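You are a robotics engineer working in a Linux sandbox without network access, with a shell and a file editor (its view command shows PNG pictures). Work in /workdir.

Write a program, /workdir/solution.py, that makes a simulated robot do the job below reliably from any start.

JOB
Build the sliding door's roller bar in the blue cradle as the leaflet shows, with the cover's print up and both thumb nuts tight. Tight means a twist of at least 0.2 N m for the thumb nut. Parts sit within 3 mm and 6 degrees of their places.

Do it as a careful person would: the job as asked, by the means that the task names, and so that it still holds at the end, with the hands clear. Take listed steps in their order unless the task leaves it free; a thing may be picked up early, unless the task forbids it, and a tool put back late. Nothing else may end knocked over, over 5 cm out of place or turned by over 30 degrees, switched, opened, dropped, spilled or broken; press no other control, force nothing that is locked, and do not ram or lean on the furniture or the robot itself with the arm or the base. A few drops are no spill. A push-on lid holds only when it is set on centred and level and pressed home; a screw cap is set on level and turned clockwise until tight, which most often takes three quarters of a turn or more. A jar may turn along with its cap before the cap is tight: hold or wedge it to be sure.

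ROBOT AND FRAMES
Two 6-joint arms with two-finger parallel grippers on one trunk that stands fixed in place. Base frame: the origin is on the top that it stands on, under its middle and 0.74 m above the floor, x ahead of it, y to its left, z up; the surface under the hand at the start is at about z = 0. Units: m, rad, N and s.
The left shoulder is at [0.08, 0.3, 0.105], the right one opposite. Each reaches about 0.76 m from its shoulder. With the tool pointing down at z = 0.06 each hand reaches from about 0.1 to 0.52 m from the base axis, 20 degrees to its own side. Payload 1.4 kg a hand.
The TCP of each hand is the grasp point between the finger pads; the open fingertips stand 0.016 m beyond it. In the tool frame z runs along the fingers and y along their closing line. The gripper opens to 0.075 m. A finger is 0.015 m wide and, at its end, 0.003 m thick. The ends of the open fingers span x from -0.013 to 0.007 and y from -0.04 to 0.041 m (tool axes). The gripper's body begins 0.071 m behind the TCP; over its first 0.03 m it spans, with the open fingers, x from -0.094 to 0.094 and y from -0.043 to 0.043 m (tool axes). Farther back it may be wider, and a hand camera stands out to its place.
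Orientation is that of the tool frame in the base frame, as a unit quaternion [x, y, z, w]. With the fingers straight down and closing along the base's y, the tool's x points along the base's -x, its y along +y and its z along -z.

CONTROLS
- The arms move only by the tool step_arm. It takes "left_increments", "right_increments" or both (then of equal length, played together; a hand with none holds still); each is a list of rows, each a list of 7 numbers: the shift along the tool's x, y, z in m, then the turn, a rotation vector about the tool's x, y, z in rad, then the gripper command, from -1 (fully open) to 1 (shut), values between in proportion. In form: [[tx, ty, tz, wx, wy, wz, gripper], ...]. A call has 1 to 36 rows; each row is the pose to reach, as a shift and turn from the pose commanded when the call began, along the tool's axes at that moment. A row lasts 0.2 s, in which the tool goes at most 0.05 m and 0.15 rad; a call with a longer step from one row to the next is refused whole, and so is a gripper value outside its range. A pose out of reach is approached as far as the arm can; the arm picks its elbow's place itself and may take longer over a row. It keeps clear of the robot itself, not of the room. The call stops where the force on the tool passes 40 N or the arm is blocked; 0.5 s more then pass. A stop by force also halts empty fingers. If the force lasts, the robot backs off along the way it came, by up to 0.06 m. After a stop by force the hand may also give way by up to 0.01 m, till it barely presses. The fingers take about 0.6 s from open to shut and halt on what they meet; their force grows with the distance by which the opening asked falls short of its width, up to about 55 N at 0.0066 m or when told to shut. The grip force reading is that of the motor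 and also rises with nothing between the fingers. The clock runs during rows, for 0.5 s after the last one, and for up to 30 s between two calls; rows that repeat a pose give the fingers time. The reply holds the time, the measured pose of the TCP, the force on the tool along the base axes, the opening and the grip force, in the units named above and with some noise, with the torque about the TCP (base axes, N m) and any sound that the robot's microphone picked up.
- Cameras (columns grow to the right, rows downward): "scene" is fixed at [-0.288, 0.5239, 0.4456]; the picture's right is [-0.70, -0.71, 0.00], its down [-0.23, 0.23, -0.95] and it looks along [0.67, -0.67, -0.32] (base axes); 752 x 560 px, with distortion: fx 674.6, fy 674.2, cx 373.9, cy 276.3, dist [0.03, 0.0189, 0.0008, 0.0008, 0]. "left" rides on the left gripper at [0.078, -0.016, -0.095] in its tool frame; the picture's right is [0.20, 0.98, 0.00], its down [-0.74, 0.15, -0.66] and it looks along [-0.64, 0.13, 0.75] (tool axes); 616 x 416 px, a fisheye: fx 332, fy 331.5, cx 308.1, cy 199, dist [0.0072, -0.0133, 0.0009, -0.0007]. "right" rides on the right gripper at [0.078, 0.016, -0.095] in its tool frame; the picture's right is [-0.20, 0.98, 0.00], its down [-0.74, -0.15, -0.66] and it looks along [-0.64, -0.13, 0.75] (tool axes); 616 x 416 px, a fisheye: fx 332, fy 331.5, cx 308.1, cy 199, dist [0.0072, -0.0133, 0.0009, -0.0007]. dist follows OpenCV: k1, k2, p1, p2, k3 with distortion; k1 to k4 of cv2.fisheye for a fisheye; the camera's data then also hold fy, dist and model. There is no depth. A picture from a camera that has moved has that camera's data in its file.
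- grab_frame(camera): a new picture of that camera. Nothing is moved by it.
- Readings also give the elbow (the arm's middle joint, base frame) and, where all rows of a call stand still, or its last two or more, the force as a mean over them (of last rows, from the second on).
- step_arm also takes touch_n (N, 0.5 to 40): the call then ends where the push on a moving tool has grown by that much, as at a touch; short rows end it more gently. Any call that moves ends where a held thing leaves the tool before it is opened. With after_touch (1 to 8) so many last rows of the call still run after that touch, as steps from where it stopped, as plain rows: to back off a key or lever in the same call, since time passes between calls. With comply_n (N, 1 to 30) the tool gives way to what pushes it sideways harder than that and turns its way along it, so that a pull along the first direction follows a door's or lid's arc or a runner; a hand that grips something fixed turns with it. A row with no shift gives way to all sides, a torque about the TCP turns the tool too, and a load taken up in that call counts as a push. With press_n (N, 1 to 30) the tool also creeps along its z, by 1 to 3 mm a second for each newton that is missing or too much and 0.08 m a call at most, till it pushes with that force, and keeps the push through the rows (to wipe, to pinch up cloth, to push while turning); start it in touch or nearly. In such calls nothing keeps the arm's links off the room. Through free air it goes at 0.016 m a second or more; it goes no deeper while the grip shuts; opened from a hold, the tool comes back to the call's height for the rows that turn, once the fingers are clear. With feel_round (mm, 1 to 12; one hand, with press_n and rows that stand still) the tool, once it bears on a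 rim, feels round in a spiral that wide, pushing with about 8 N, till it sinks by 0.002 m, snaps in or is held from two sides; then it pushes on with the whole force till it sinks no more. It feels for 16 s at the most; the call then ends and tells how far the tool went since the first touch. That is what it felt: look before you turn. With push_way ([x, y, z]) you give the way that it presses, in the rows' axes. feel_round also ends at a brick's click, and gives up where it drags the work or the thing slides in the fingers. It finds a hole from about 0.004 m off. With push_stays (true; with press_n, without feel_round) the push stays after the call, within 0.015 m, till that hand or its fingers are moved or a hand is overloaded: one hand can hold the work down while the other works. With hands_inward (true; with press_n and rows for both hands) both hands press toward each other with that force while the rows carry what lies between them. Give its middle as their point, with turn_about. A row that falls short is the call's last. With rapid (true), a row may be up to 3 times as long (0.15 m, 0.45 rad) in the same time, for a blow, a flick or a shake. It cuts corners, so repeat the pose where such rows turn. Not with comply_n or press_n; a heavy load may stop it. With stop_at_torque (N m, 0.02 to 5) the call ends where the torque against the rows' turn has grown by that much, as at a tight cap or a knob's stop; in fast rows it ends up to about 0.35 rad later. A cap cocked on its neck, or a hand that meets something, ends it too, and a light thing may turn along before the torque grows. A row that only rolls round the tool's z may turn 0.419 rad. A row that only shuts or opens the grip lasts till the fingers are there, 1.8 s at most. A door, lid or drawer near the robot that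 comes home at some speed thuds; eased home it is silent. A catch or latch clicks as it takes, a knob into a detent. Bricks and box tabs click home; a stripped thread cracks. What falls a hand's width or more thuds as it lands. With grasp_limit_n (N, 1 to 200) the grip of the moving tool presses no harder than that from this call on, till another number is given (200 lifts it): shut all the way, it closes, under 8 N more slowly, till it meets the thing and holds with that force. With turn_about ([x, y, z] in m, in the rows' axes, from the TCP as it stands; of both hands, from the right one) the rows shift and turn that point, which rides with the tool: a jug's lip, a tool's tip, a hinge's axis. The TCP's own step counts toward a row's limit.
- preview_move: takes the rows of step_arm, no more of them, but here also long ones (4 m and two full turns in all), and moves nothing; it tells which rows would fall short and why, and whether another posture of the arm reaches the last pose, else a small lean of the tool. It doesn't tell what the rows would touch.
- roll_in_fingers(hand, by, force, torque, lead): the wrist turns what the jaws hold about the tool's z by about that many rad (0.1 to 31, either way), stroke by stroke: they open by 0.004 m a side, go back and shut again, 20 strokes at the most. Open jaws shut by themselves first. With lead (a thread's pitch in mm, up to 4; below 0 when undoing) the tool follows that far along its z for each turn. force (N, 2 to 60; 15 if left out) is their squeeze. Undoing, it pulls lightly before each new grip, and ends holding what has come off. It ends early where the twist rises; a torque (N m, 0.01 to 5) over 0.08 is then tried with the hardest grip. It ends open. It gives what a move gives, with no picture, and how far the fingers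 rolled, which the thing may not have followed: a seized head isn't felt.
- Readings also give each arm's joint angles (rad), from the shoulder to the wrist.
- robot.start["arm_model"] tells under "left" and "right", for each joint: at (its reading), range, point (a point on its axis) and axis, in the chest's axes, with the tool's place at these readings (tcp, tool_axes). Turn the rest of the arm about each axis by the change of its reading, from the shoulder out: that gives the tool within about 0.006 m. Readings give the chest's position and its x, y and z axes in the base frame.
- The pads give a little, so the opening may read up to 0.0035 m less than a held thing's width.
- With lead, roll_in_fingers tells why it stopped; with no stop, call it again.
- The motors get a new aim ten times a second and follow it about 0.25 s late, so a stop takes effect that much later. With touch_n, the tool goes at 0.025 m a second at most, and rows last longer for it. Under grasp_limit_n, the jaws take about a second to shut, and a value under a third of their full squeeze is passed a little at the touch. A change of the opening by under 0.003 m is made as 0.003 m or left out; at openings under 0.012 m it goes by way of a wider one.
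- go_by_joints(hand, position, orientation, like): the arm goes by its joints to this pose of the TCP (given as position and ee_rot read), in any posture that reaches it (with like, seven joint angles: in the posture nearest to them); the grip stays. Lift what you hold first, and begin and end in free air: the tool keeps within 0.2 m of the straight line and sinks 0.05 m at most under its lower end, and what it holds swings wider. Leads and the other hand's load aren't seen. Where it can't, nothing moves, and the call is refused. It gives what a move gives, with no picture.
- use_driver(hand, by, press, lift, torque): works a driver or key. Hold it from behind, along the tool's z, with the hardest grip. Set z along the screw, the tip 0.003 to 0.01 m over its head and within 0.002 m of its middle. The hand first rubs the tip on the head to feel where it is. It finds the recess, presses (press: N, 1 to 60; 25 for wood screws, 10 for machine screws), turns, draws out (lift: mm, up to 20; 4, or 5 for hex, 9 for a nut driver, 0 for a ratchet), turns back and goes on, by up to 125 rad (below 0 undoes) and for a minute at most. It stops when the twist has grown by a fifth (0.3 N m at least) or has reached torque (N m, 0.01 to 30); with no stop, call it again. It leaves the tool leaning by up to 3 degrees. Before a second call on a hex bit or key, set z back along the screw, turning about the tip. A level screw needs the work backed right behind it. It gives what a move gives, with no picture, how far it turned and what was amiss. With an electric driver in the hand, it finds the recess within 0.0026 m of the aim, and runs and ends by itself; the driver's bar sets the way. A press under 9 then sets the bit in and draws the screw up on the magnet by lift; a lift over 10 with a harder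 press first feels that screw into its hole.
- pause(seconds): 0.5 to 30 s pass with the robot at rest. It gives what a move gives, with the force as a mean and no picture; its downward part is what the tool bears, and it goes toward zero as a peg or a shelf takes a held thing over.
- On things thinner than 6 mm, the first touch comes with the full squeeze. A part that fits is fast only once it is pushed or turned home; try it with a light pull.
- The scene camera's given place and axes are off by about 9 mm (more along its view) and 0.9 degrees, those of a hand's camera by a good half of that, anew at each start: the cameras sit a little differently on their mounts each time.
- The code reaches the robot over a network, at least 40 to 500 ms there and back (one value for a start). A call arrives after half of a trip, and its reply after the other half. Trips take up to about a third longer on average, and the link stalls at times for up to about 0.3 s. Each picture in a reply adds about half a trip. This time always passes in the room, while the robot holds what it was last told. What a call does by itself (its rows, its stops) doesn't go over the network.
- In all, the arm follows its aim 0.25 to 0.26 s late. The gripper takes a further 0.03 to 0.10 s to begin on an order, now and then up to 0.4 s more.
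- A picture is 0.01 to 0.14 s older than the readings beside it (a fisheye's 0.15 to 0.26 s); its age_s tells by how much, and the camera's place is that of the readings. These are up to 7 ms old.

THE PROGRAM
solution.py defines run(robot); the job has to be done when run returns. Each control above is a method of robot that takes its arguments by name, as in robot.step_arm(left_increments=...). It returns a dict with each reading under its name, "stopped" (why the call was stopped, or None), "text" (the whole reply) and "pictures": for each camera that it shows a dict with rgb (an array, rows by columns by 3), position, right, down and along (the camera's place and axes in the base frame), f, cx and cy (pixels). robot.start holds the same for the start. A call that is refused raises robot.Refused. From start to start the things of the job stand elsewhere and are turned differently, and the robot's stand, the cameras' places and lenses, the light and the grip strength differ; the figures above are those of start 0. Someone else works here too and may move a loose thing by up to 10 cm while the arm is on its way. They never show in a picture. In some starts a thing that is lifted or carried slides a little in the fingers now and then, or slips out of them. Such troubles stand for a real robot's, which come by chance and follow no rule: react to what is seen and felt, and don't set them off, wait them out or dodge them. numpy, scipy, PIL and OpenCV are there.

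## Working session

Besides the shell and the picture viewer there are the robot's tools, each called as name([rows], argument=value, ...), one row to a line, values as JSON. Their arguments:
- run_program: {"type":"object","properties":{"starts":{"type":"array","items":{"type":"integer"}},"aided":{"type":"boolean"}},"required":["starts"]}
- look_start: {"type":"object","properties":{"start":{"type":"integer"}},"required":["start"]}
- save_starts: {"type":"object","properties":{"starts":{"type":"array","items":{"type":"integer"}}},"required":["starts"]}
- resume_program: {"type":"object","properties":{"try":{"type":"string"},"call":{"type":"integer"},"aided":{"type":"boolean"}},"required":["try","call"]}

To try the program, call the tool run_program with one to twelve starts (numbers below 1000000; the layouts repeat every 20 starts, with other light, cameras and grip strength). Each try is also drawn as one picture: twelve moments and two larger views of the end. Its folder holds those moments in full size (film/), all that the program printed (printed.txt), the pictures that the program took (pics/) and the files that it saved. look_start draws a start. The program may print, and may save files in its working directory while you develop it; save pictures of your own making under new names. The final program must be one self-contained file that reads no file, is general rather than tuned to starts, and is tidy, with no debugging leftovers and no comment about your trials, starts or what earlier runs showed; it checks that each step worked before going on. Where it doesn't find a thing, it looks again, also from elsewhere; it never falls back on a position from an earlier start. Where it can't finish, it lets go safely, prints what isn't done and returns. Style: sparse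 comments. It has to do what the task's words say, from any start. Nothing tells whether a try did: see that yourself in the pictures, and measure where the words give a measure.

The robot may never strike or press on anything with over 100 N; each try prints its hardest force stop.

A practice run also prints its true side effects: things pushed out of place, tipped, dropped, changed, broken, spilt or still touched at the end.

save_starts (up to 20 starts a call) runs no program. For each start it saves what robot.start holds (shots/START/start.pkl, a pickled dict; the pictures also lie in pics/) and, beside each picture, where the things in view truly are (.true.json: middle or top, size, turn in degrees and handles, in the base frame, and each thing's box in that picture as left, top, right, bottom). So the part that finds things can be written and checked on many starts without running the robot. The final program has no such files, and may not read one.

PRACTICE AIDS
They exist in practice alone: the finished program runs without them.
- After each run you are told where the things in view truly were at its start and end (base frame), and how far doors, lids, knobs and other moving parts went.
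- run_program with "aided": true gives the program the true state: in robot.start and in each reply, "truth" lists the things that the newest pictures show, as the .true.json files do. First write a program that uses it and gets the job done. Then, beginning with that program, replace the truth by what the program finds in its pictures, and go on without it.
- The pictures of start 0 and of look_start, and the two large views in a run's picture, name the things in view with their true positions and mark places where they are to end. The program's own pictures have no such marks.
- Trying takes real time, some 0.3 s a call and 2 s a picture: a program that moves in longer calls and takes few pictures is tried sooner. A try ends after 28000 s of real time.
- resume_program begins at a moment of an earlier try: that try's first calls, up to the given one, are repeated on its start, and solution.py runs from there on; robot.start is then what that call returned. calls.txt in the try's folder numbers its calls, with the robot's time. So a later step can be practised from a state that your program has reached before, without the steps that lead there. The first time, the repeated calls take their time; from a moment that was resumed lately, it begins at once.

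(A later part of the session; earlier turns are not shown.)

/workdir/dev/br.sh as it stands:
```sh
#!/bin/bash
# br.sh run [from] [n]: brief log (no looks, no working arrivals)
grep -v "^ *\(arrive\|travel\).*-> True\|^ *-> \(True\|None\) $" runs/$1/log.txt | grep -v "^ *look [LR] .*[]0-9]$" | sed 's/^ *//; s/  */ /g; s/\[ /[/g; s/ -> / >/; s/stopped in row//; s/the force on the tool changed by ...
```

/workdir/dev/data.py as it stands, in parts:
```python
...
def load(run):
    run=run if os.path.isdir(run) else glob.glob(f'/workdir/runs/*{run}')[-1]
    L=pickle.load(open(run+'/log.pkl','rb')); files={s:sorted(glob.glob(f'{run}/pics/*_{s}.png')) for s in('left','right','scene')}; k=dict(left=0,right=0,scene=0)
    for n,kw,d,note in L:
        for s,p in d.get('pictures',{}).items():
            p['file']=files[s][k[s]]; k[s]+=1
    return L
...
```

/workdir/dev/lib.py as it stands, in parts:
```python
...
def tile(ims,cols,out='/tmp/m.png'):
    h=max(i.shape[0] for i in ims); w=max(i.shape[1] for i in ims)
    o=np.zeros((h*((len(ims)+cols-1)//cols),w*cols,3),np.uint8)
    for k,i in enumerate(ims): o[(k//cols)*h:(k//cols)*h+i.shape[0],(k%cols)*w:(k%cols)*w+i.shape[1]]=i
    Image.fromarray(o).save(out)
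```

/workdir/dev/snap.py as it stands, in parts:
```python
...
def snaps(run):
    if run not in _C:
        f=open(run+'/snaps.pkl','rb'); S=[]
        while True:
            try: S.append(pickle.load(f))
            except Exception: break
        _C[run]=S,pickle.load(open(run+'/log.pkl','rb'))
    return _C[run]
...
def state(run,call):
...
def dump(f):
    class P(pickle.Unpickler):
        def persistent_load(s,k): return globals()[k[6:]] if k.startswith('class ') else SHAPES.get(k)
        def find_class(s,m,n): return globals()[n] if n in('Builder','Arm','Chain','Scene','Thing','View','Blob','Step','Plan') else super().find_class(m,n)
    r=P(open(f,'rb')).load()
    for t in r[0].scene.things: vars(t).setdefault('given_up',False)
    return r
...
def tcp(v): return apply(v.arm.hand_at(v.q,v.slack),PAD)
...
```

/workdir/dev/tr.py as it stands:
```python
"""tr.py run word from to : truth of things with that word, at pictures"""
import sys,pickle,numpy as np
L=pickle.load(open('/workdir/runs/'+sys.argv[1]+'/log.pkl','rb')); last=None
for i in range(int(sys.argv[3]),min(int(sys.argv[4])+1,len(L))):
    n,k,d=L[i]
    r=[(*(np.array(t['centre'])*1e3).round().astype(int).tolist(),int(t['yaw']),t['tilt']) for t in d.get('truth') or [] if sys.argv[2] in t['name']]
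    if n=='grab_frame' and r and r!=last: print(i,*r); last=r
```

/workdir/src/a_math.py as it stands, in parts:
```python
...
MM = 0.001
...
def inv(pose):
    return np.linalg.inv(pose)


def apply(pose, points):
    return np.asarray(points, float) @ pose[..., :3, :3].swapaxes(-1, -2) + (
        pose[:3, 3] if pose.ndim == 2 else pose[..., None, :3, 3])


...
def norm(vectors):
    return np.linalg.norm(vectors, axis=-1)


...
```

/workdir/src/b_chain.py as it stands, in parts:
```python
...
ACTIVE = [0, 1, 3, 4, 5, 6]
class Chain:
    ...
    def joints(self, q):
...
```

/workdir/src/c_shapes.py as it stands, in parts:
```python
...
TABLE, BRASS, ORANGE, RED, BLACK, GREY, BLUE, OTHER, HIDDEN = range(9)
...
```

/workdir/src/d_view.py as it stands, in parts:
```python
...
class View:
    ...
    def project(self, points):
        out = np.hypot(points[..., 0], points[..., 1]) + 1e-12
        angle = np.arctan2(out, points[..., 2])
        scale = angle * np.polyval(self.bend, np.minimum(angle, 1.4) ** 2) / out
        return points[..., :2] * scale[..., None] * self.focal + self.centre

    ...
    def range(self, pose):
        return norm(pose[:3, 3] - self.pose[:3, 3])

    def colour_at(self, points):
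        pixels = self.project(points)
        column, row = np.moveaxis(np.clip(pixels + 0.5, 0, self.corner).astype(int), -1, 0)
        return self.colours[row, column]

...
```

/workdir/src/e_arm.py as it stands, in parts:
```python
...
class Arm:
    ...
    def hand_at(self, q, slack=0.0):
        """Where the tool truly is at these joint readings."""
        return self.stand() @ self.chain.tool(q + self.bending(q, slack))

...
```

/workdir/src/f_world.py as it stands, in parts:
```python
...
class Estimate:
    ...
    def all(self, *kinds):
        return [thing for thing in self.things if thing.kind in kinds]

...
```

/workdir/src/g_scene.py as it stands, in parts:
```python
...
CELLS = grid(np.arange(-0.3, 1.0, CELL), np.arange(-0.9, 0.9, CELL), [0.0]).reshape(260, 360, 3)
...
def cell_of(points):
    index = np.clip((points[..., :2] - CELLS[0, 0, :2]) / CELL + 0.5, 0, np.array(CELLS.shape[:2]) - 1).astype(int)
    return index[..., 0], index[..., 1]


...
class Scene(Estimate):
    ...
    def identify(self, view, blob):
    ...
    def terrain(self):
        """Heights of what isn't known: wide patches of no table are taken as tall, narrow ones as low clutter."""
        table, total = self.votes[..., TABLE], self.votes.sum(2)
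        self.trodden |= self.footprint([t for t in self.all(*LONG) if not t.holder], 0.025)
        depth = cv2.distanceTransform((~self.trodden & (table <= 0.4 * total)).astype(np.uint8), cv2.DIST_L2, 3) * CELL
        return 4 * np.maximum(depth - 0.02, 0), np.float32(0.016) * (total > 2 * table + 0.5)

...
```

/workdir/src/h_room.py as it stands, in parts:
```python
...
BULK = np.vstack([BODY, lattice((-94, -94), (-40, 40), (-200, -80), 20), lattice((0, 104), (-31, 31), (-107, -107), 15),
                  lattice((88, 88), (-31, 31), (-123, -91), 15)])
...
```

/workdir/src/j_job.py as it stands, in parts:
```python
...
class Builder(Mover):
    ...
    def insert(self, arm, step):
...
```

View /tmp/m.png

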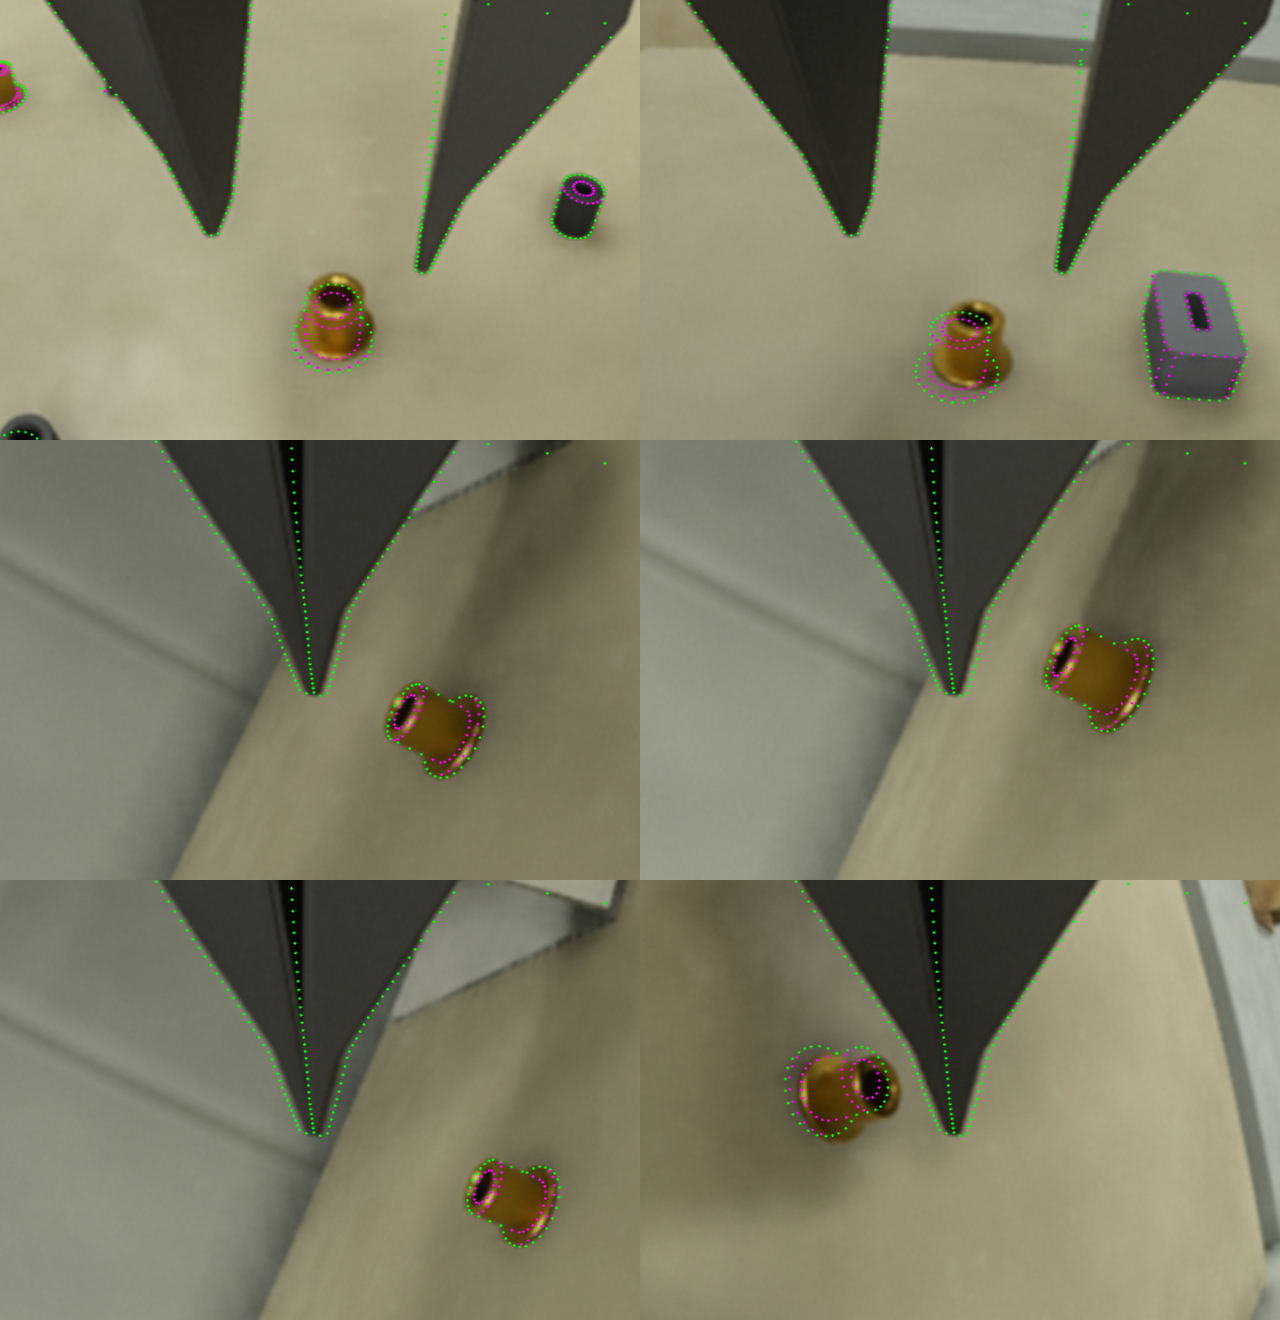

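```bash
cd /workdir && cat dev/lib.py | head -30; cat > dev/t34.py <<'EOF'
import sys; sys.path.insert(0,'/workdir/dev')
from snap import *
PAL=np.array([[200,200,200],[255,255,0],[255,120,0],[255,0,0],[0,0,0],[120,120,160],[0,0,255],[0,200,0],[255,0,255]],np.uint8)
ims=[]
for c in sys.argv[2:]:
    W,v=state(sys.argv[1],int(c)); u,w=np.clip(v.project(apply(inv(v.pose),tcp(v))),(160,110),v.corner-(160,110)).astype(int)
    print(c,'table',v.arm.table.round(2).tolist(),[(b.colour,b.middle.round().tolist(),round(b.area),round(b.bare,2),'%.2f %s'%W.identify(v,b)[:2]) for b in v.blobs if norm(b.middle-(u,w))<130])
    ims+=[np.ascontiguousarray(x[w-110:w+110,u-160:u+160][::-1,::-1]) for x in (v.rgb,PAL[v.colours])]
tile(ims,4)
EOF
rm -f /tmp/m.png; OMP_NUM_THREADS=1 python3 dev/t34.py runs/027_start41 108 110 113 115 119 122
```

```text
import glob,pickle,os,sys,time,json
from PIL import Image
for _f in sorted(glob.glob('/workdir/src/[a-z]_*.py')): exec(compile(open(_f).read(),_f,'exec'))
np.set_printoptions(precision=2,suppress=True,linewidth=200)
U=np.r_[[1e3]*3,[1/DEG]*3]
def tile(ims,cols,out='/tmp/m.png'):
    h=max(i.shape[0] for i in ims); w=max(i.shape[1] for i in ims)
    o=np.zeros((h*((len(ims)+cols-1)//cols),w*cols,3),np.uint8)
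    for k,i in enumerate(ims): o[(k//cols)*h:(k//cols)*h+i.shape[0],(k%cols)*w:(k%cols)*w+i.shape[1]]=i
    Image.fromarray(o).save(out)
108 table [5.130000114440918, 0.03999999910593033, -0.20999999344348907] [(1, [317.0, 124.0], 1258, np.float64(0.96), '0.93 bush'), (4, [197.0, 180.0], 559, np.float64(1.0), '0.89 spacer'), (5, [197.0, 180.0], 560, np.float64(1.0), '0.31 buffer'), (5, [414.0, 102.0], 46, np.float64(1.0), '0.20 buffer')]
110 table [5.130000114440918, 0.03999999910593033, -0.20999999344348907] [(1, [319.0, 110.0], 1302, np.float64(0.91), '0.88 bush'), (2, [318.0, 124.0], 45, np.float64(0.0), '0.20 wheel'), (4, [207.0, 127.0], 145, np.float64(0.0), '0.23 spacer')]
113 table [5.130000114440918, 0.03999999910593033, -0.20999999344348907] [(1, [268.0, 140.0], 1608, np.float64(0.77), '0.89 bush')]
115 table [5.130000114440918, 0.03999999910593033, -0.20999999344348907] [(1, [255.0, 166.0], 1980, np.float64(0.63), '0.94 bush'), (4, [230.0, 258.0], 310, np.float64(1.0), '0.25 spacer'), (4, [248.0, 185.0], 62, np.float64(0.41), '0.20 spacer'), (5, [230.0, 258.0], 310, np.float64(1.0), '0.20 buffer'), (5, [248.0, 185.0], 62, np.float64(0.41), '0.20 buffer')]
119 table [5.130000114440918, 0.03999999910593033, -0.20999999344348907] [(1, [229.0, 124.0], 1408, np.float64(0.62), '0.86 bush')]
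122 table [5.130000114440918, 0.03999999910593033, -0.20999999344348907] [(1, [382.0, 176.0], 1740, np.float64(0.88), '0.94 bush'), (2, [367.0, 179.0], 144, np.float64(0.0), '0.21 wheel')]
```

```bash
cd /workdir && cat > dev/t35.py <<'EOF'
"""t35.py run x y from to : what the pictures showed at that place (mm)"""
import sys; sys.path.insert(0,'/workdir/dev')
from snap import *
run=sys.argv[1]; P=np.array([float(sys.argv[2]),float(sys.argv[3]),7])*MM; ims=[]
for c in sorted({s[0] for s in snaps(run)[0] if int(sys.argv[4])<=s[0]<=int(sys.argv[5])}):
    W,v=state(run,c); p=apply(inv(v.pose),P); px=v.project(p)
    if v.colour_at(p)==HIDDEN or norm(p)>0.8: continue
    print(c,v.arm.side[0],'range %.2f'%norm(p),px.round().tolist(),[(b.colour,round(norm(b.middle-px)),round(b.area),round(float(b.bare),2),'%.2f %s'%W.identify(v,b)[:2]) for b in v.blobs if norm(b.middle-px)<30])
    u,w=np.clip(px,40,v.corner-40).astype(int); ims.append(cv2.resize(np.ascontiguousarray(v.rgb[w-40:w+40,u-40:u+40][::-1,::-1]),None,fx=2,fy=2))
if ims: tile(ims[:24],6)
EOF
OMP_NUM_THREADS=1 python3 dev/t35.py runs/027_start41 778 187 123 230; python3 - <<'EOF'
import pickle,numpy as np
L=pickle.load(open('/workdir/runs/027_start41/log.pkl','rb'))
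for i in range(114,120):
    n,k,d=L[i]; print(i,n,d['left_position'],d.get('left_wrist_force'),d['stopped'])
EOF
```

```text
124 l range 0.48 [115.0, 144.0] [(1, 5, 132, 1.0, '0.71 bush')]
127 l range 0.40 [42.0, 230.0] [(1, 1, 179, 0.95, '0.73 bush')]
148 l range 0.49 [110.0, 147.0] [(1, 8, 131, 0.97, '0.70 bush')]
150 l range 0.69 [385.0, 277.0] []
152 l range 0.72 [507.0, 263.0] []
156 l range 0.56 [279.0, 217.0] [(1, 5, 76, 0.93, '0.63 bush')]
171 l range 0.53 [74.0, 211.0] [(1, 1, 73, 0.96, '0.61 bush')]
177 l range 0.53 [77.0, 189.0] [(1, 1, 74, 0.92, '0.62 bush')]
179 l range 0.51 [46.0, 306.0] [(1, 3, 104, 0.9, '0.66 bush')]
196 l range 0.69 [387.0, 278.0] []
202 l range 0.48 [113.0, 151.0] [(1, 4, 128, 0.89, '0.71 bush')]
204 l range 0.75 [609.0, 218.0] []
208 l range 0.76 [600.0, 296.0] []
210 l range 0.47 [290.0, 190.0] [(1, 4, 126, 0.94, '0.70 bush')]
216 l range 0.57 [134.0, 173.0] [(1, 2, 83, 0.93, '0.68 bush')]
221 r range 0.68 [60.0, 209.0] [(1, 4, 47, 1.0, '0.58 bush')]
114 step_arm [0.7982, 0.1753, 0.0626] [0.9, -0.3, 1.6] NoneTraceback (most recent call last):
  File "<stdin>", line 4, in <module>
KeyError: 'left_position'
```

```bash
cd /workdir && dev/br.sh 027_start49 +1 200 190 | sed -n '/fit bush@\[45/,$p' | head -70
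```

```text
[265 #111] fit bush@[45 -10]
plan bush@[45 -10] >(11 bush[639 488 0] L 11 T[633 486 20] T[375 375 0]) pitch 41 lean 0 width 14
#113  {} F [-1.1, 0.2, 0.5] T 0.0 w 0.0749 | the right forearm leant on something, up to 12 N / hardest press of base, trunk or arm so far: 31 N / stops so far: 4 /  4 (right hand): the arm 
travel R [-0.87, -0.26, 1.99, 1.41, 1.57, 0.0] >False 
plan bush@[45 -10] >(9.52 bush[643 491 0] L 11 T[637 489 20] T[375 400 0]) pitch 41 lean 0 width 14
#117  {} F [-1.1, 0.4, -0.5] T -0.01 w 0.0749 | the right forearm leant on something, up to 56 N / hardest press of base, trunk or arm so far: 45 N / stops so far: 5 /  5 (right hand): the a
travel R [-0.87, -0.26, 1.99, 1.41, 1.57, 0.0] >False 
plan bush@[45 -10] >(9.17 bush[642 490 0] L 11 T[636 489 20] T[375 400 0]) pitch 41 lean 0 width 14
#121  {} F [-0.8, -0.2, -0.2] T -0.03 w 0.0749 | the right forearm leant on something, up to 17 N / hardest press of base, trunk or arm so far: 45 N / stops so far: 6 /  4 (right hand): the 
travel R [-0.87, -0.26, 1.99, 1.41, 1.57, 0.0] >False 
plan bush@[45 -10] >(8.8 bush[642 490 0] L 11 T[636 489 20] T[375 400 0]) pitch 41 lean 0 width 14
#125  {} F [-0.9, 0.2, -0.6] T -0.01 w 0.0749 | the right forearm leant on something, up to 27 N / hardest press of base, trunk or arm so far: 45 N / stops so far: 7 /  4 (right hand): the a
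travel R [-0.87, -0.26, 1.99, 1.41, 1.57, 0.0] >False 
plan bush@[45 -10] >(8.66 bush[641 491 0] L 11 T[635 489 20] T[375 400 0]) pitch 41 lean 0 width 14
#129  {} F [-0.1, 0.0, 0.4] T -0.03 w 0.0749 | the right forearm leant on something, up to 16 N / hardest press of base, trunk or arm so far: 45 N / stops so far: 8 /  4 (right hand): the ar
travel R [-0.87, -0.26, 1.99, 1.41, 1.57, 0.0] >False 
plan bush@[45 -10] >(8.57 bush[641 490 0] L 11 T[635 489 20] T[375 400 0]) pitch 41 lean 0 width 14
[315 #131] grasp (8.57 bush[641 490 0] L 11 T[635 489 20] T[375 400 0])
-> None width 27.0
plan bush@[45 -10] >(8.89 bush[638 551 0] L 12 T[632 549 20] T[375 425 0]) pitch 45 lean 0 width 14
#140  {} F [-1.2, 0.7, 0.0] T 0.01 w 0.0749 | the right forearm leant on something, up to 21 N / hardest press of base, trunk or arm so far: 45 N / stops so far: 9 /  4 (right hand): the arm
travel R [-0.87, -0.26, 1.99, 1.41, 1.57, 0.0] >False 
plan bush@[45 -10] >(5.85 bush[640 551 0] L 12 T[633 549 20] T[350 475 0]) pitch 45 lean 0 width 14
#144  {} F [-0.6, 0.5, -0.6] T 0.0 w 0.0749 | the right forearm leant on something, up to 22 N / hardest press of base, trunk or arm so far: 45 N / stops so far: 10 /  4 (right hand): the ar
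travel R [-0.87, -0.26, 1.99, 1.41, 1.57, 0.0] >False 
plan bush@[45 -10] >(5.81 bush[639 552 0] L 12 T[632 551 20] T[350 475 0]) pitch 45 lean 0 width 14
#148  {} F [-1.0, 0.2, 0.1] T 0.0 w 0.0749 | the right forearm leant on something, up to 25 N / hardest press of base, trunk or arm so far: 45 N / stops so far: 11 /  4 (right hand): the arm
travel R [-0.87, -0.26, 1.99, 1.41, 1.57, 0.0] >False 
plan bush@[45 -10] >(5.77 bush[638 552 0] L 12 T[632 551 20] T[350 475 0]) pitch 45 lean 0 width 14
#152  {} F [-1.0, -0.6, -0.2] T 0.01 w 0.0749 | the right forearm leant on something, up to 16 N / hardest press of base, trunk or arm so far: 45 N / stops so far: 12 /  5 (right hand): the 
travel R [-0.87, -0.26, 1.99, 1.41, 1.57, 0.0] >False 
plan bush@[45 -10] >(5.74 bush[638 553 0] L 12 T[632 551 20] T[350 475 0]) pitch 45 lean 0 width 14
#156  {} F [-1.0, 0.7, -0.2] T 0.0 w 0.0749 | the right forearm leant on something, up to 19 N / hardest press of base, trunk or arm so far: 45 N / stops so far: 13 /  5 (right hand): the ar
travel R [-0.87, -0.26, 1.99, 1.41, 1.57, 0.0] >False 
plan bush@[45 -10] >(5.71 bush[638 552 0] L 12 T[631 550 20] T[350 475 0]) pitch 45 lean 0 width 14
#160  {} F [-0.5, 0.7, -0.6] T 0.03 w 0.0749 | the right forearm leant on something, up to 27 N / hardest press of base, trunk or arm so far: 45 N / stops so far: 14 /  5 (right hand): the a
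travel R [-0.87, -0.26, 1.99, 1.41, 1.57, 0.0] >False 
plan bush@[45 -10] >(6.07 bush[671 503 0] L 12 T[665 501 20] T[350 475 0]) pitch 45 lean 0 width 14
#164  {} F [-1.1, 0.2, 0.6] T 0.02 w 0.0749 | the right forearm leant on something, up to 19 N / hardest press of base, trunk or arm so far: 45 N / stops so far: 15 /  5 (right hand): the ar
travel R [-0.87, -0.26, 1.99, 1.41, 1.57, 0.0] >False 
plan bush@[45 -10] >(6.05 bush[671 502 0] L 12 T[664 501 20] T[350 475 0]) pitch 45 lean 0 width 14
plan bush@[45 -10] >(6.09 bush[671 502 0] L 12 T[664 500 20] T[350 475 0]) pitch 45 lean 0 width 14
plan bush@[45 -10] >(inf bush[700 -72 0] L 0 T[707 -72 19] None) pitch -44 lean 0 width 14
#176  {} F [3.3, -0.6, 1.2] T 0.02 w 0.0749 | left hand out of reach, approached as far as the arm can: row 16 (row 16: joint 4 at its end (1 is at the shoulder); short by 0.024 m and 0.07 r
travel L [0.87, -0.21, 1.96, 1.44, 1.57, -0.0] >False 
#188  {} F [-1.6, 0.3, -0.9] T -0.01 w 0.0749 | the right forearm leant on something, up to 26 N / hardest press of base, trunk or arm so far: 45 N / stops so far: 16 /  4 (right hand): the 
travel R [1.22, 0.43, 1.15, 1.07, 1.57, 0.0] >False 
#191  {} F [-6.7, -0.2, -2.8] T 0.04 w 0.0749 | the right forearm leant on something, up to 39 N / hardest press of base, trunk or arm so far: 45 N / stops so far: 17 /  5 (right hand): the 
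travel R [1.22, 0.2, 1.26, 1.29, 1.57, 0.0] >False 
#194  {} F [1.7, 1.0, 0.3] T 0.02 w 0.0749 | the right forearm leant on something, up to 23 N / hardest press of base, trunk or arm so far: 45 N / stops so far: 18 /  5 (right hand): the arm
travel R [1.22, -0.2, 1.73, 1.35, 1.57, 0.0] >False 
#208  {} F [-2.4, 0.3, -1.0] T -0.01 w 0.0749 | the right forearm leant on something, up to 10 N / hardest press of base, trunk or arm so far: 45 N / stops so far: 19 /  16 (right hand): the
travel R [-0.87, -0.26, 1.99, 1.41, 1.57, 0.0] >False 
#212  {} F [-0.4, 0.5, -0.5] T 0.0 w 0.0749 | the right forearm leant on something, up to 25 N / hardest press of base, trunk or arm so far: 45 N / stops so far: 20 /  4 (right hand): the ar
travel R [-0.87, -0.26, 1.99, 1.41, 1.57, 0.0] >False 
-> False 
#229  {} F [-1.1, 2.7, 0.1] T 0.0 w 0.0749 | the right forearm leant on something, up to 27 N / hardest press of base, trunk or arm so far: 45 N / stops so far: 21 /  18 (right hand): the ar
travel R [-0.87, -0.26, 1.99, 1.41, 1.57, 0.0] >False 
```

```bash
cd /workdir && grep -m3 -n "leant" runs/027_start49/log.txt | cut -c1-520; sed -n 1,40p runs/027_start49/log.txt | grep -v "^ *look" | cut -c1-150 | head -24; grep -c "leant" runs/02[07]_start*/log.txt | tr '\n' ' '
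```

```text
9:  #41 step_arm {} F [-1.6, 0.6, 0.4] T -0.04 w 0.0749 | the right forearm leant on something, up to 18 N / stops so far: 1 / stopped in row 12 (right hand): the arm was blocked; the commanded pose is now the measured one
40:  #67 step_arm {} F [-0.4, -0.1, 1.3] T -0.07 w 0.0749 | the right forearm leant on something, up to 36 N / hardest press of base, trunk or arm so far: 31 N / stops so far: 2 / stopped in row 4 (right hand): the arm was blocked; the commanded pose is now the measured one
65:  #88 step_arm {} F [-1.2, 0.2, -0.7] T -0.04 w 0.0749 | the right forearm leant on something, up to 27 N / hardest press of base, trunk or arm so far: 31 N / stops so far: 3 / stopped in row 4 (right hand): the arm was blocked; the commanded pose is now the measured one
[0 #0] survey 
  travel L [0.17, -0.21, 1.96, 1.44, 1.57, -0.0] -> True 
  travel L [-0.17, 0.43, 1.15, 1.07, 1.57, -0.0] -> True 
  -> None 
[98 #40] fit plate@[0 0]
  plan plate@[0 0] -> (4.13 plate[390 451   0] L 13 T[391 451  22] None) pitch 0 lean 0 width 4
  #41 step_arm {} F [-1.6, 0.6, 0.4] T -0.04 w 0.0749 | the right forearm leant on something, up to 18 N / stops so far: 1 / stopped in row 12 (right 
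  travel R [-0.87, -0.26, 1.99, 1.41, 1.57, 0.0] -> False 
  arrive L T[391 451  57] afar=True -> True miss [-8.8 -5.6  2.8  0.1  0.8  0.2]
  plan plate@[0 0] -> (4.05 plate[390 451   0] L 13 T[391 451  22] None) pitch 0 lean 0 width 4
  [109 #44] grasp (4.05 plate[390 451   0] L 13 T[391 451  22] None)
    arrive L T[391 451  22] 0.018 -> True miss [-7.1 -4.2  1.7 -0.2  0.5 -0.2]
    arrive L T[391 451  22] 0.018 -> True miss [-5.6 -3.3  1.2  0.   0.5  0.1]
    arrive L T[391 451  22] 0.018 -> True miss [-3.4 -2.   0.  -0.1  0.2 -0. ]
    -> plate(held) width 3.6
  [126 #50] insert L plate@[0 0]
    arrive L T[337 219  69] afar=True -> True miss [-0.  -5.   0.7 -0.7  0.4  0.5]
    arrive L T[337 219  55] -> True miss [ 0.  -4.1  0.7 -0.1  0.1  0.6]
    hover [ 2.7  2.7 10.5  0.2 -0.8 -0.5]
    arrive L T[337 219  56] -> True miss [-0.7 -1.6 -0.7 -0.1  0.3 -0. ]
    hover [ 1.8  0.8  9.2  0.1 -0.4 -0.1]
    arrive L T[337 219  56] -> True miss [-0.5  0.4 -0.6 -0.  -0.2 -0.2]
    hover [ 0.6 -0.3  9.2  0.1 -0.   0. ]
    down [ 1.1  0.1 -0.2  0.1  0.1 -0.1]
runs/020_start40/log.txt:0 runs/020_start42/log.txt:0 runs/020_start43/log.txt:0 runs/020_start44/log.txt:0 runs/020_start45/log.txt:0 runs/020_start46/log.txt:0 runs/020_start50/log.txt:0 runs/020_start52/log.txt:0 runs/020_start53/log.txt:0 runs/020_start57/log.txt:0 runs/027_start41/log.txt:0 runs/027_start47/log.txt:0 runs/027_start48/log.txt:0 runs/027_start49/log.txt:22 runs/027_start51/log.txt:0 runs/027_start54/log.txt:0 runs/027_start55/log.txt:0 runs/027_start56/log.txt:0 runs/027_start58/log.txt:0 runs/027_start59/log.txt:0 
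```

View /workdir/runs/027_start49/film.png

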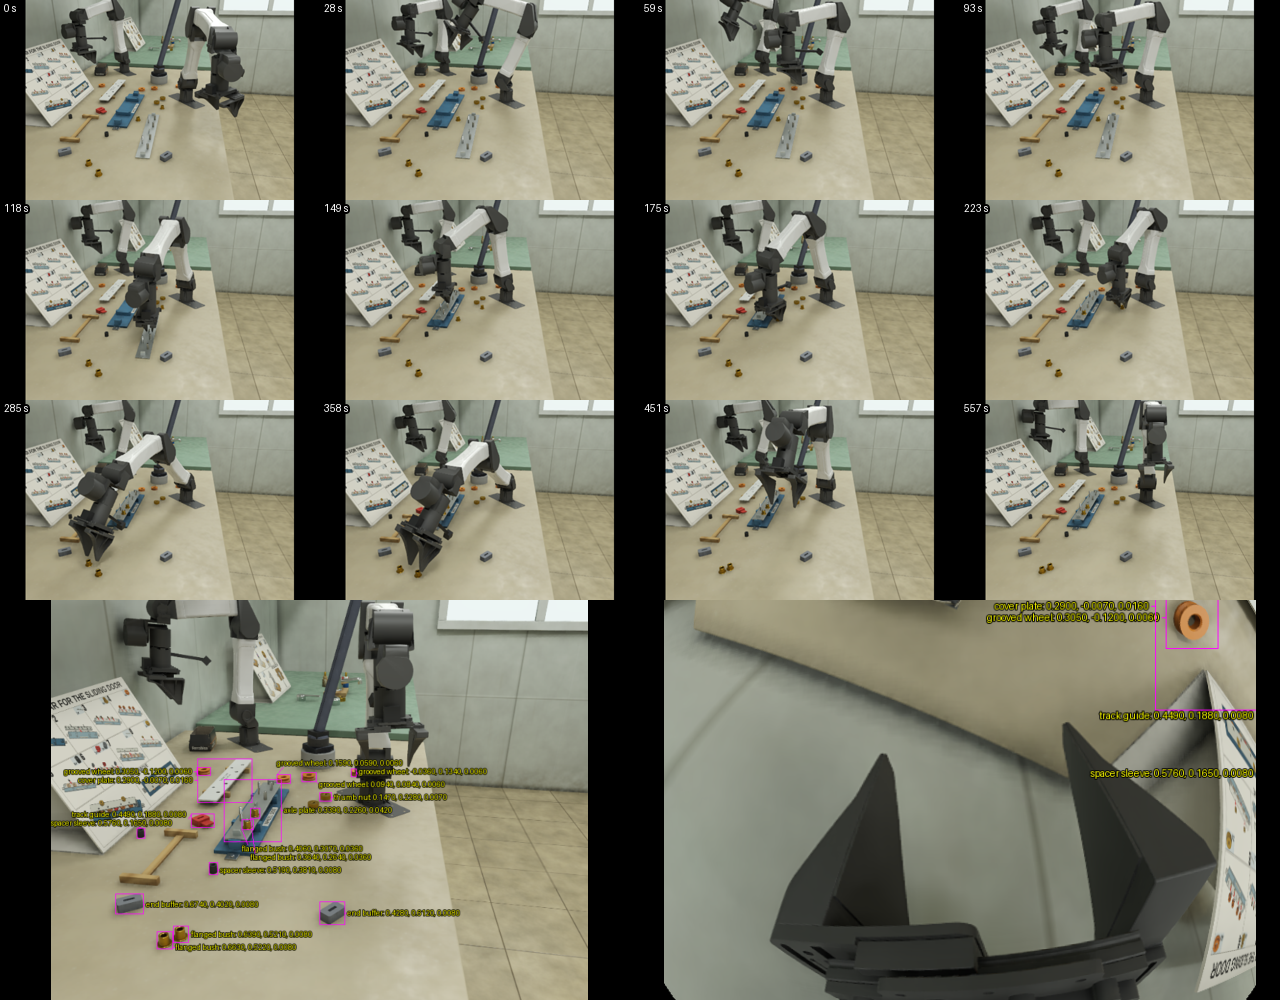

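```bash
cd /workdir && cat > dev/t36.py <<'EOF'
"""t36.py dump... : map, terrain and arms"""
import sys; sys.path.insert(0,'/workdir/dev')
from snap import *
PAL=np.array([[230,220,190],[255,255,0],[255,120,0],[255,0,0],[0,0,0],[120,120,160],[0,0,255],[0,200,0],[255,255,255]],np.uint8)
ims=[]
for f in sys.argv[1:]:
    b,_=dump(f); W=b.scene; im=PAL[np.where(W.votes.sum(2)>0,W.votes.argmax(2),8)].copy(); hard,cl=W.terrain()
    for lv,c in((0.001,(255,0,255)),(0.3,(200,0,0))):
        cv2.drawContours(im,cv2.findContours((hard>lv).astype(np.uint8),cv2.RETR_LIST,cv2.CHAIN_APPROX_NONE)[0],-1,c,1)
    for t in W.things: im[cell_of(apply(t.pose,t.shape.top))]=(0,160,255)
    L=snaps(os.path.dirname(f))[1]
    for n,k,d in L:
        if n=='step_arm' and 'leant' in d['text']:
            a=b.arms['right_increments' in k]; q=np.array(d[a.side+'_joint angles'])[ACTIVE]; im[cell_of(apply(a.hand_at(q),BULK))]=(255,0,0); last=q,a
    if 'last' in dir():
        q,a=last; c=W.all('cradle')[0].pose; print(q,'bulk behind',apply(inv(c)@a.hand_at(q),BULK)[:,1].max(),apply(inv(c),a.chain.joints(q)[1])[:,1:]); del last
    for a in b.arms: im[cell_of(a.chain.foot)]=0; im[cell_of(apply(a.hand_at(a.park),BULK))]=(0,100,0)
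    ims.append(np.ascontiguousarray(cv2.resize(im,None,fx=1.7,fy=1.7,interpolation=cv2.INTER_NEAREST)[::-1,::-1]))
tile(ims,2)
EOF
rm -f /tmp/m.png; OMP_NUM_THREADS=1 python3 dev/t36.py runs/027_start49/dump_40_fit.pkl runs/027_start49/dump_111_fit.pkl $(ls runs/027_start47/dump_*_fit.pkl -t | head -1) $(ls runs/027_start55/dump_*_fit.pkl -t | head -1)
```

```text
[-0.14 -0.12  1.72  1.39  1.56 -0.  ] bulk behind 0.44506384382163394 [[0.18 0.06]
 [0.2  0.1 ]
 [0.18 0.37]
 [0.37 0.42]
 [0.41 0.35]
 [0.38 0.31]]
[-0.14 -0.12  1.72  1.39  1.56 -0.  ] bulk behind 0.4453124014313069 [[0.18 0.06]
 [0.2  0.1 ]
 [0.18 0.37]
 [0.37 0.42]
 [0.41 0.35]
 [0.38 0.31]]
```

View /tmp/m.png

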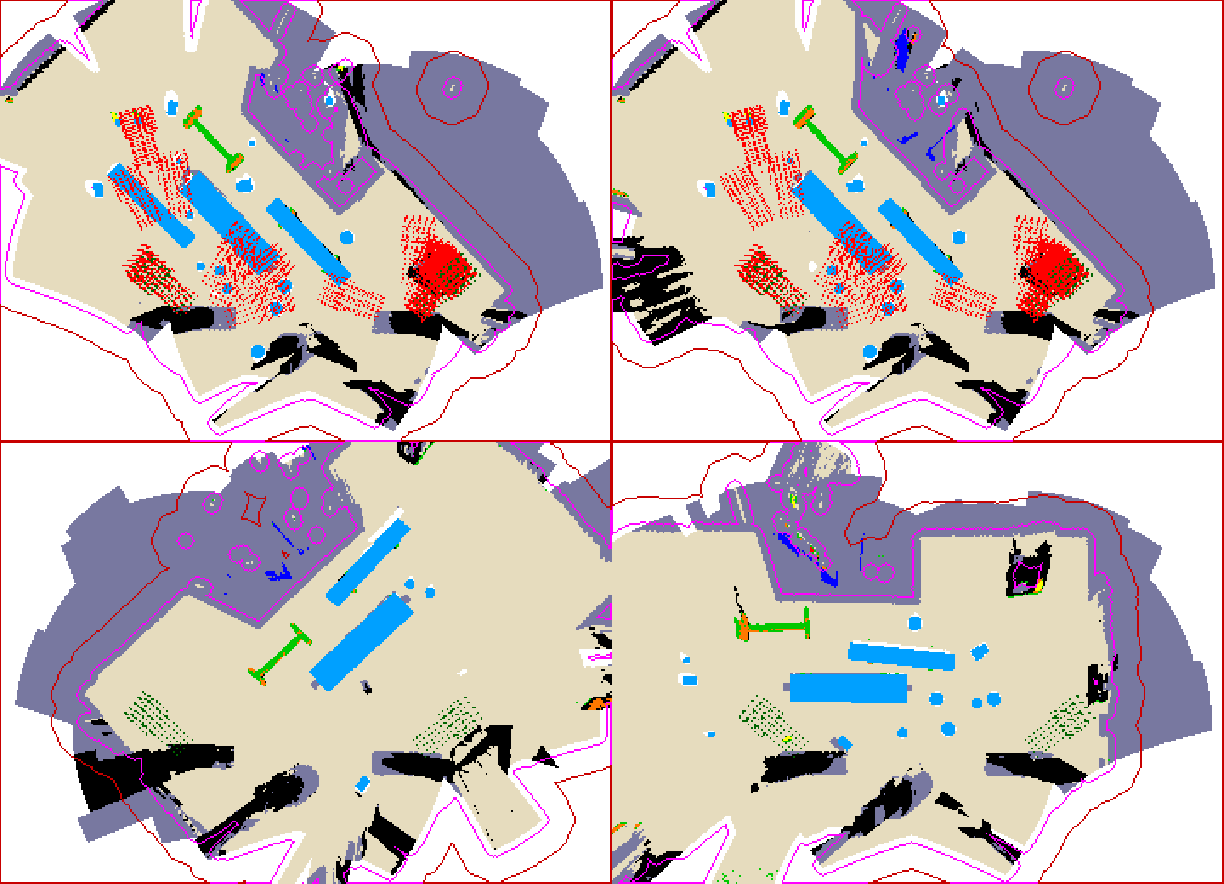

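```bash
cd /workdir && cat > /tmp/t.py <<'EOF'
import sys; sys.path.insert(0,'/workdir/dev')
from snap import *
b,_=dump('runs/027_start49/dump_111_fit.pkl'); W=b.scene; c=W.all('cradle')[0].pose; a=b.arms[1]
for i,(n,k,d) in enumerate(snaps('runs/027_start49')[1]):
    if n=='step_arm' and 'leant' in d['text'] and 'right_increments' in k:
        q=np.array(d['right_joint angles'])[ACTIVE]; P=apply(inv(c),a.chain.joints(q)[1])
        print(i,q,'bulk %.3f'%apply(inv(c)@a.hand_at(q),BULK)[:,1].max(),P[:,1].round(3),P[:,2])
B=apply(inv(c),CELLS)[...,1]; T=W.votes[...,TABLE]>0.6*W.votes.sum(2)
print([(round(y,3),int((T&(abs(B-y)<.0025)).sum())) for y in np.arange(0.40,0.48,0.005)])
print(a.chain.points-a.chain.foot,a.chain.home[:3,3]-a.chain.foot)
EOF
OMP_NUM_THREADS=1 python3 /tmp/t.py | cut -c1-400 | awk 'NR<5||NR>13'
```

```text
41 [-0.46 -0.27  1.98  1.45  1.58 -0.2 ] bulk 0.431 [0.18 0.2  0.14 0.37 0.41 0.37] [0.06 0.1  0.36 0.39 0.31 0.28]
67 [-0.5  -0.28  1.98  1.48  1.58 -0.17] bulk 0.431 [0.18 0.2  0.14 0.37 0.41 0.37] [0.06 0.1  0.36 0.39 0.31 0.28]
88 [-0.52 -0.28  1.98  1.49  1.58 -0.15] bulk 0.431 [0.18 0.2  0.14 0.38 0.41 0.37] [0.06 0.1  0.36 0.39 0.31 0.28]
113 [-0.56 -0.28  1.99  1.5   1.57 -0.12] bulk 0.431 [0.18 0.2  0.13 0.38 0.41 0.37] [0.06 0.1  0.36 0.38 0.31 0.28]
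160 [-0.82 -0.3   1.99  1.52  1.57 -0.01] bulk 0.421 [0.18 0.2  0.13 0.38 0.41 0.37] [0.06 0.1  0.36 0.39 0.31 0.28]
164 [-0.83 -0.29  1.99  1.52  1.57 -0.01] bulk 0.421 [0.18 0.2  0.13 0.38 0.41 0.37] [0.06 0.1  0.36 0.39 0.31 0.28]
168 [-0.83 -0.28  1.99  1.51  1.57  0.  ] bulk 0.425 [0.18 0.2  0.13 0.38 0.42 0.37] [0.06 0.1  0.36 0.38 0.31 0.27]
171 [-0.84 -0.28  1.99  1.51  1.57 -0.  ] bulk 0.425 [0.18 0.2  0.13 0.38 0.42 0.37] [0.06 0.1  0.36 0.38 0.31 0.28]
177 [-0.84 -0.28  1.99  1.5   1.57 -0.  ] bulk 0.425 [0.18 0.2  0.13 0.38 0.42 0.37] [0.06 0.1  0.36 0.38 0.31 0.27]
188 [-0.83 -0.29  1.98  1.53  1.58 -0.  ] bulk 0.421 [0.18 0.2  0.13 0.38 0.41 0.37] [0.06 0.1  0.36 0.39 0.31 0.28]
191 [-0.73 -0.3   1.97  1.54  1.58  0.01] bulk 0.423 [0.18 0.2  0.13 0.38 0.41 0.37] [0.06 0.1  0.36 0.39 0.32 0.28]
194 [-0.66 -0.29  1.96  1.52  1.58  0.01] bulk 0.425 [0.18 0.2  0.13 0.38 0.41 0.37] [0.06 0.1  0.36 0.39 0.32 0.29]
197 [ 1.23 -0.41  1.69  1.24  1.57  0.  ] bulk 0.181 [0.18 0.18 0.22 0.12 0.09 0.1 ] [0.06 0.1  0.35 0.47 0.44 0.38]
208 [-0.35 -0.25  1.91  1.41  1.58 -0.01] bulk 0.433 [0.18 0.2  0.14 0.37 0.41 0.37] [0.06 0.1  0.36 0.4  0.33 0.29]
212 [-0.43 -0.27  1.92  1.44  1.58 -0.01] bulk 0.430 [0.18 0.2  0.14 0.37 0.41 0.37] [0.06 0.1  0.36 0.4  0.33 0.29]
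229 [-0.14 -0.12  1.72  1.39  1.56 -0.  ] bulk 0.445 [0.18 0.2  0.18 0.37 0.41 0.38] [0.06 0.1  0.37 0.42 0.35 0.31]
[(np.float64(0.4), 135), (np.float64(0.405), 144), (np.float64(0.41), 143), (np.float64(0.415), 140), (np.float64(0.42), 143), (np.float64(0.425), 133), (np.float64(0.43), 142), (np.float64(0.435), 134), (np.float64(0.44), 134), (np.float64(0.445), 136), (np.float64(0.45), 85), (np.float64(0.455), 20), (np.float64(0.46), 3), (np.float64(0.465), 0), (np.float64(0.47), 0), (np.float64(0.475), 0)]
[[ 0.    0.    0.06]
 [ 0.02  0.    0.1 ]
 [ 0.02  0.    0.37]
 [-0.04  0.    0.61]
 [-0.08  0.    0.69]
 [-0.04  0.04  0.69]] [0.   0.17 0.69]
```

```bash
cd /workdir && sed -n '/#111\] fit/,$p' runs/027_start49/log.txt | grep -v "leant\|travel R" | head -42 | cut -c1-200; python3 dev/tr.py 027_start49 bush 110 175 | cut -c1-150
```

```text
[265 #111] fit bush@[ 45 -10]
  plan bush@[ 45 -10] -> (11 bush[639 488   0] L 11 T[633 486  20] T[375 375   0]) pitch 41 lean 0 width 14
  arrive L T[633 486  55] afar=True -> True miss [-10.1   9.9 -17.6  -2.8   1.3   1.8]
  look L -> {bush:0.95 bush:0.81 buffer:1.00} #115 jump [ 1.8 -3.   0.6  0.4  0.3  0.1]
  plan bush@[ 45 -10] -> (9.52 bush[643 491   0] L 11 T[637 489  20] T[375 400   0]) pitch 41 lean 0 width 14
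  arrive L T[637 489  55] afar=True -> True miss [-11.7   8.6 -16.6  -1.9   2.    1.6]
  look L -> {bush:1.00 bush:1.00 buffer:1.00} #119 jump [-0.4 -0.5 -0.1  0.  -0.1 -0. ]
  plan bush@[ 45 -10] -> (9.17 bush[642 490   0] L 11 T[636 489  20] T[375 400   0]) pitch 41 lean 0 width 14
  arrive L T[636 489  55] afar=True -> True miss [-13.1   7.5 -14.5  -1.1   2.7   1.4]
  look L -> {bush:1.00 bush:1.00 buffer:1.00} #123 jump [-0.3 -0.6 -0.   0.  -0.   0.1]
  plan bush@[ 45 -10] -> (8.8 bush[642 490   0] L 11 T[636 489  20] T[375 400   0]) pitch 41 lean 0 width 14
  arrive L T[636 489  55] afar=True -> True miss [-9.3  6.9 -5.8 -0.5  1.8  1.6]
  look L -> {bush:1.00 bush:1.00 buffer:1.00} #127 jump [-0.1 -1.   0.2  0.  -0.   0.1]
  plan bush@[ 45 -10] -> (8.66 bush[641 491   0] L 11 T[635 489  20] T[375 400   0]) pitch 41 lean 0 width 14
  arrive L T[635 489  55] afar=True -> True miss [-8.7  6.1 -0.1 -0.4  1.8  1.6]
  look L -> {bush:1.00 bush:1.00 buffer:1.00} #131 jump [-0.3 -0.5  0.2  0.  -0.1  0. ]
  plan bush@[ 45 -10] -> (8.57 bush[641 490   0] L 11 T[635 489  20] T[375 400   0]) pitch 41 lean 0 width 14
  [315 #131] grasp (8.57 bush[641 490   0] L 11 T[635 489  20] T[375 400   0])
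    arrive L T[635 489  20] 0.018 -> True miss [-3.   4.3  5.3 -0.  -0.1  1.6]
    arrive L T[635 489  20] 0.018 -> True miss [-2.5 -3.7  2.6  0.7  0.4  1.5]
    arrive L T[635 489  20] 0.018 -> True miss [ 0.1 -0.2  5.4  0.4 -0.6  0.8]
    -> None width 27.0
  plan bush@[ 45 -10] -> (8.89 bush[638 551   0] L 12 T[632 549  20] T[375 425   0]) pitch 45 lean 0 width 14
  arrive L T[632 549  55] afar=True -> True miss [  6.6   4.9 -10.3   0.5  -0.3   0.4]
  look L -> {bush:1.00 bush:0.96 bush:0.05} #142 jump [ 1.5  0.3  0.6 -0.   0.2 -0.2] new ['bush[672 503   0]'] gone ['bush[641 490   0]']
  plan bush@[ 45 -10] -> (5.85 bush[640 551   0] L 12 T[633 549  20] T[350 475   0]) pitch 45 lean 0 width 14
  arrive L T[633 549  55] afar=True -> True miss [  2.9   4.7 -11.9   0.5   0.8   0.2]
  look L -> {bush:1.00 bush:1.00 buffer:1.00} #146 jump [-0.5 -0.1 -0.1 -0.  -0.1  0. ]
  plan bush@[ 45 -10] -> (5.81 bush[639 552   0] L 12 T[632 551  20] T[350 475   0]) pitch 45 lean 0 width 14
  arrive L T[632 551  55] afar=True -> True miss [  2.9   3.1 -13.    0.6   1.3   0.5]
  look L -> {bush:1.00 bush:1.00 buffer:1.00} #150 jump [-0.  -0.4  0.1  0.   0.   0. ]
  plan bush@[ 45 -10] -> (5.77 bush[638 552   0] L 12 T[632 551  20] T[350 475   0]) pitch 45 lean 0 width 14
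  arrive L T[632 551  55] afar=True -> True miss [  2.1   1.3 -18.3   0.8   1.9   0.5]
  look L -> {bush:1.00 bush:1.00 buffer:1.00} #154 jump [ 0.  -0.5  0.2  0.1 -0.   0. ]
  plan bush@[ 45 -10] -> (5.74 bush[638 553   0] L 12 T[632 551  20] T[350 475   0]) pitch 45 lean 0 width 14
  arrive L T[632 551  55] afar=True -> True miss [  0.5   0.5 -28.8   0.8   3.1   0.5]
  look L -> {bush:0.97 bush:1.00 buffer:1.00} #158 jump [-0.2  0.3  0.1 -0.1 -0.   0. ]
  plan bush@[ 45 -10] -> (5.71 bush[638 552   0] L 12 T[631 550  20] T[350 475   0]) pitch 45 lean 0 width 14
  arrive L T[631 550  55] afar=True -> True miss [ -2.3   3.1 -38.4   0.8   4.4   0.1]
  look L -> {bush:0.00 bush:0.97 buffer:1.00} #162 jump [-0.6  0.2 -0.3 -0.1 -0.1  0. ] gone ['bush[638 552   0]']
  plan bush@[ 45 -10] -> (6.07 bush[671 503   0] L 12 T[665 501  20] T[350 475   0]) pitch 45 lean 0 width 14
  arrive L T[665 501  55] afar=True -> True miss [ -7.7  -4.5 -37.6   1.2   4.   -0.3]
111 (630, 561, 8, 98, 0) (406, 307, 36, -167, 0) (364, 264, 36, 40, 0) (635, 501, 8, 174, 0)
142 (634, 562, 8, 101, 0) (406, 307, 36, -167, 0) (364, 264, 36, 40, 0) (666, 514, 8, -167, 0)
146 (633, 563, 8, 101, 0) (406, 307, 36, -167, 0) (364, 264, 36, 40, 0) (666, 514, 8, -167, 0)
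162 (618, 574, 8, 106, 0) (406, 307, 36, -167, 0) (364, 264, 36, 40, 0) (666, 514, 8, -167, 0)
166 (644, 520, 8, 105, 0) (406, 307, 36, -167, 0) (364, 264, 36, 40, 0) (666, 514, 8, -167, 0)
170 (638, 533, 8, 99, 0) (406, 307, 36, -167, 0) (364, 264, 36, 40, 0) (666, 514, 8, -167, 0)
173 (640, 522, 8, 90, 0) (406, 307, 36, -167, 0) (364, 264, 36, 40, 0) (663, 522, 8, 177, 0)
175 (639, 521, 8, 104, 0) (406, 307, 36, -167, 0) (364, 264, 36, 40, 0) (663, 522, 8, 177, 0)
```

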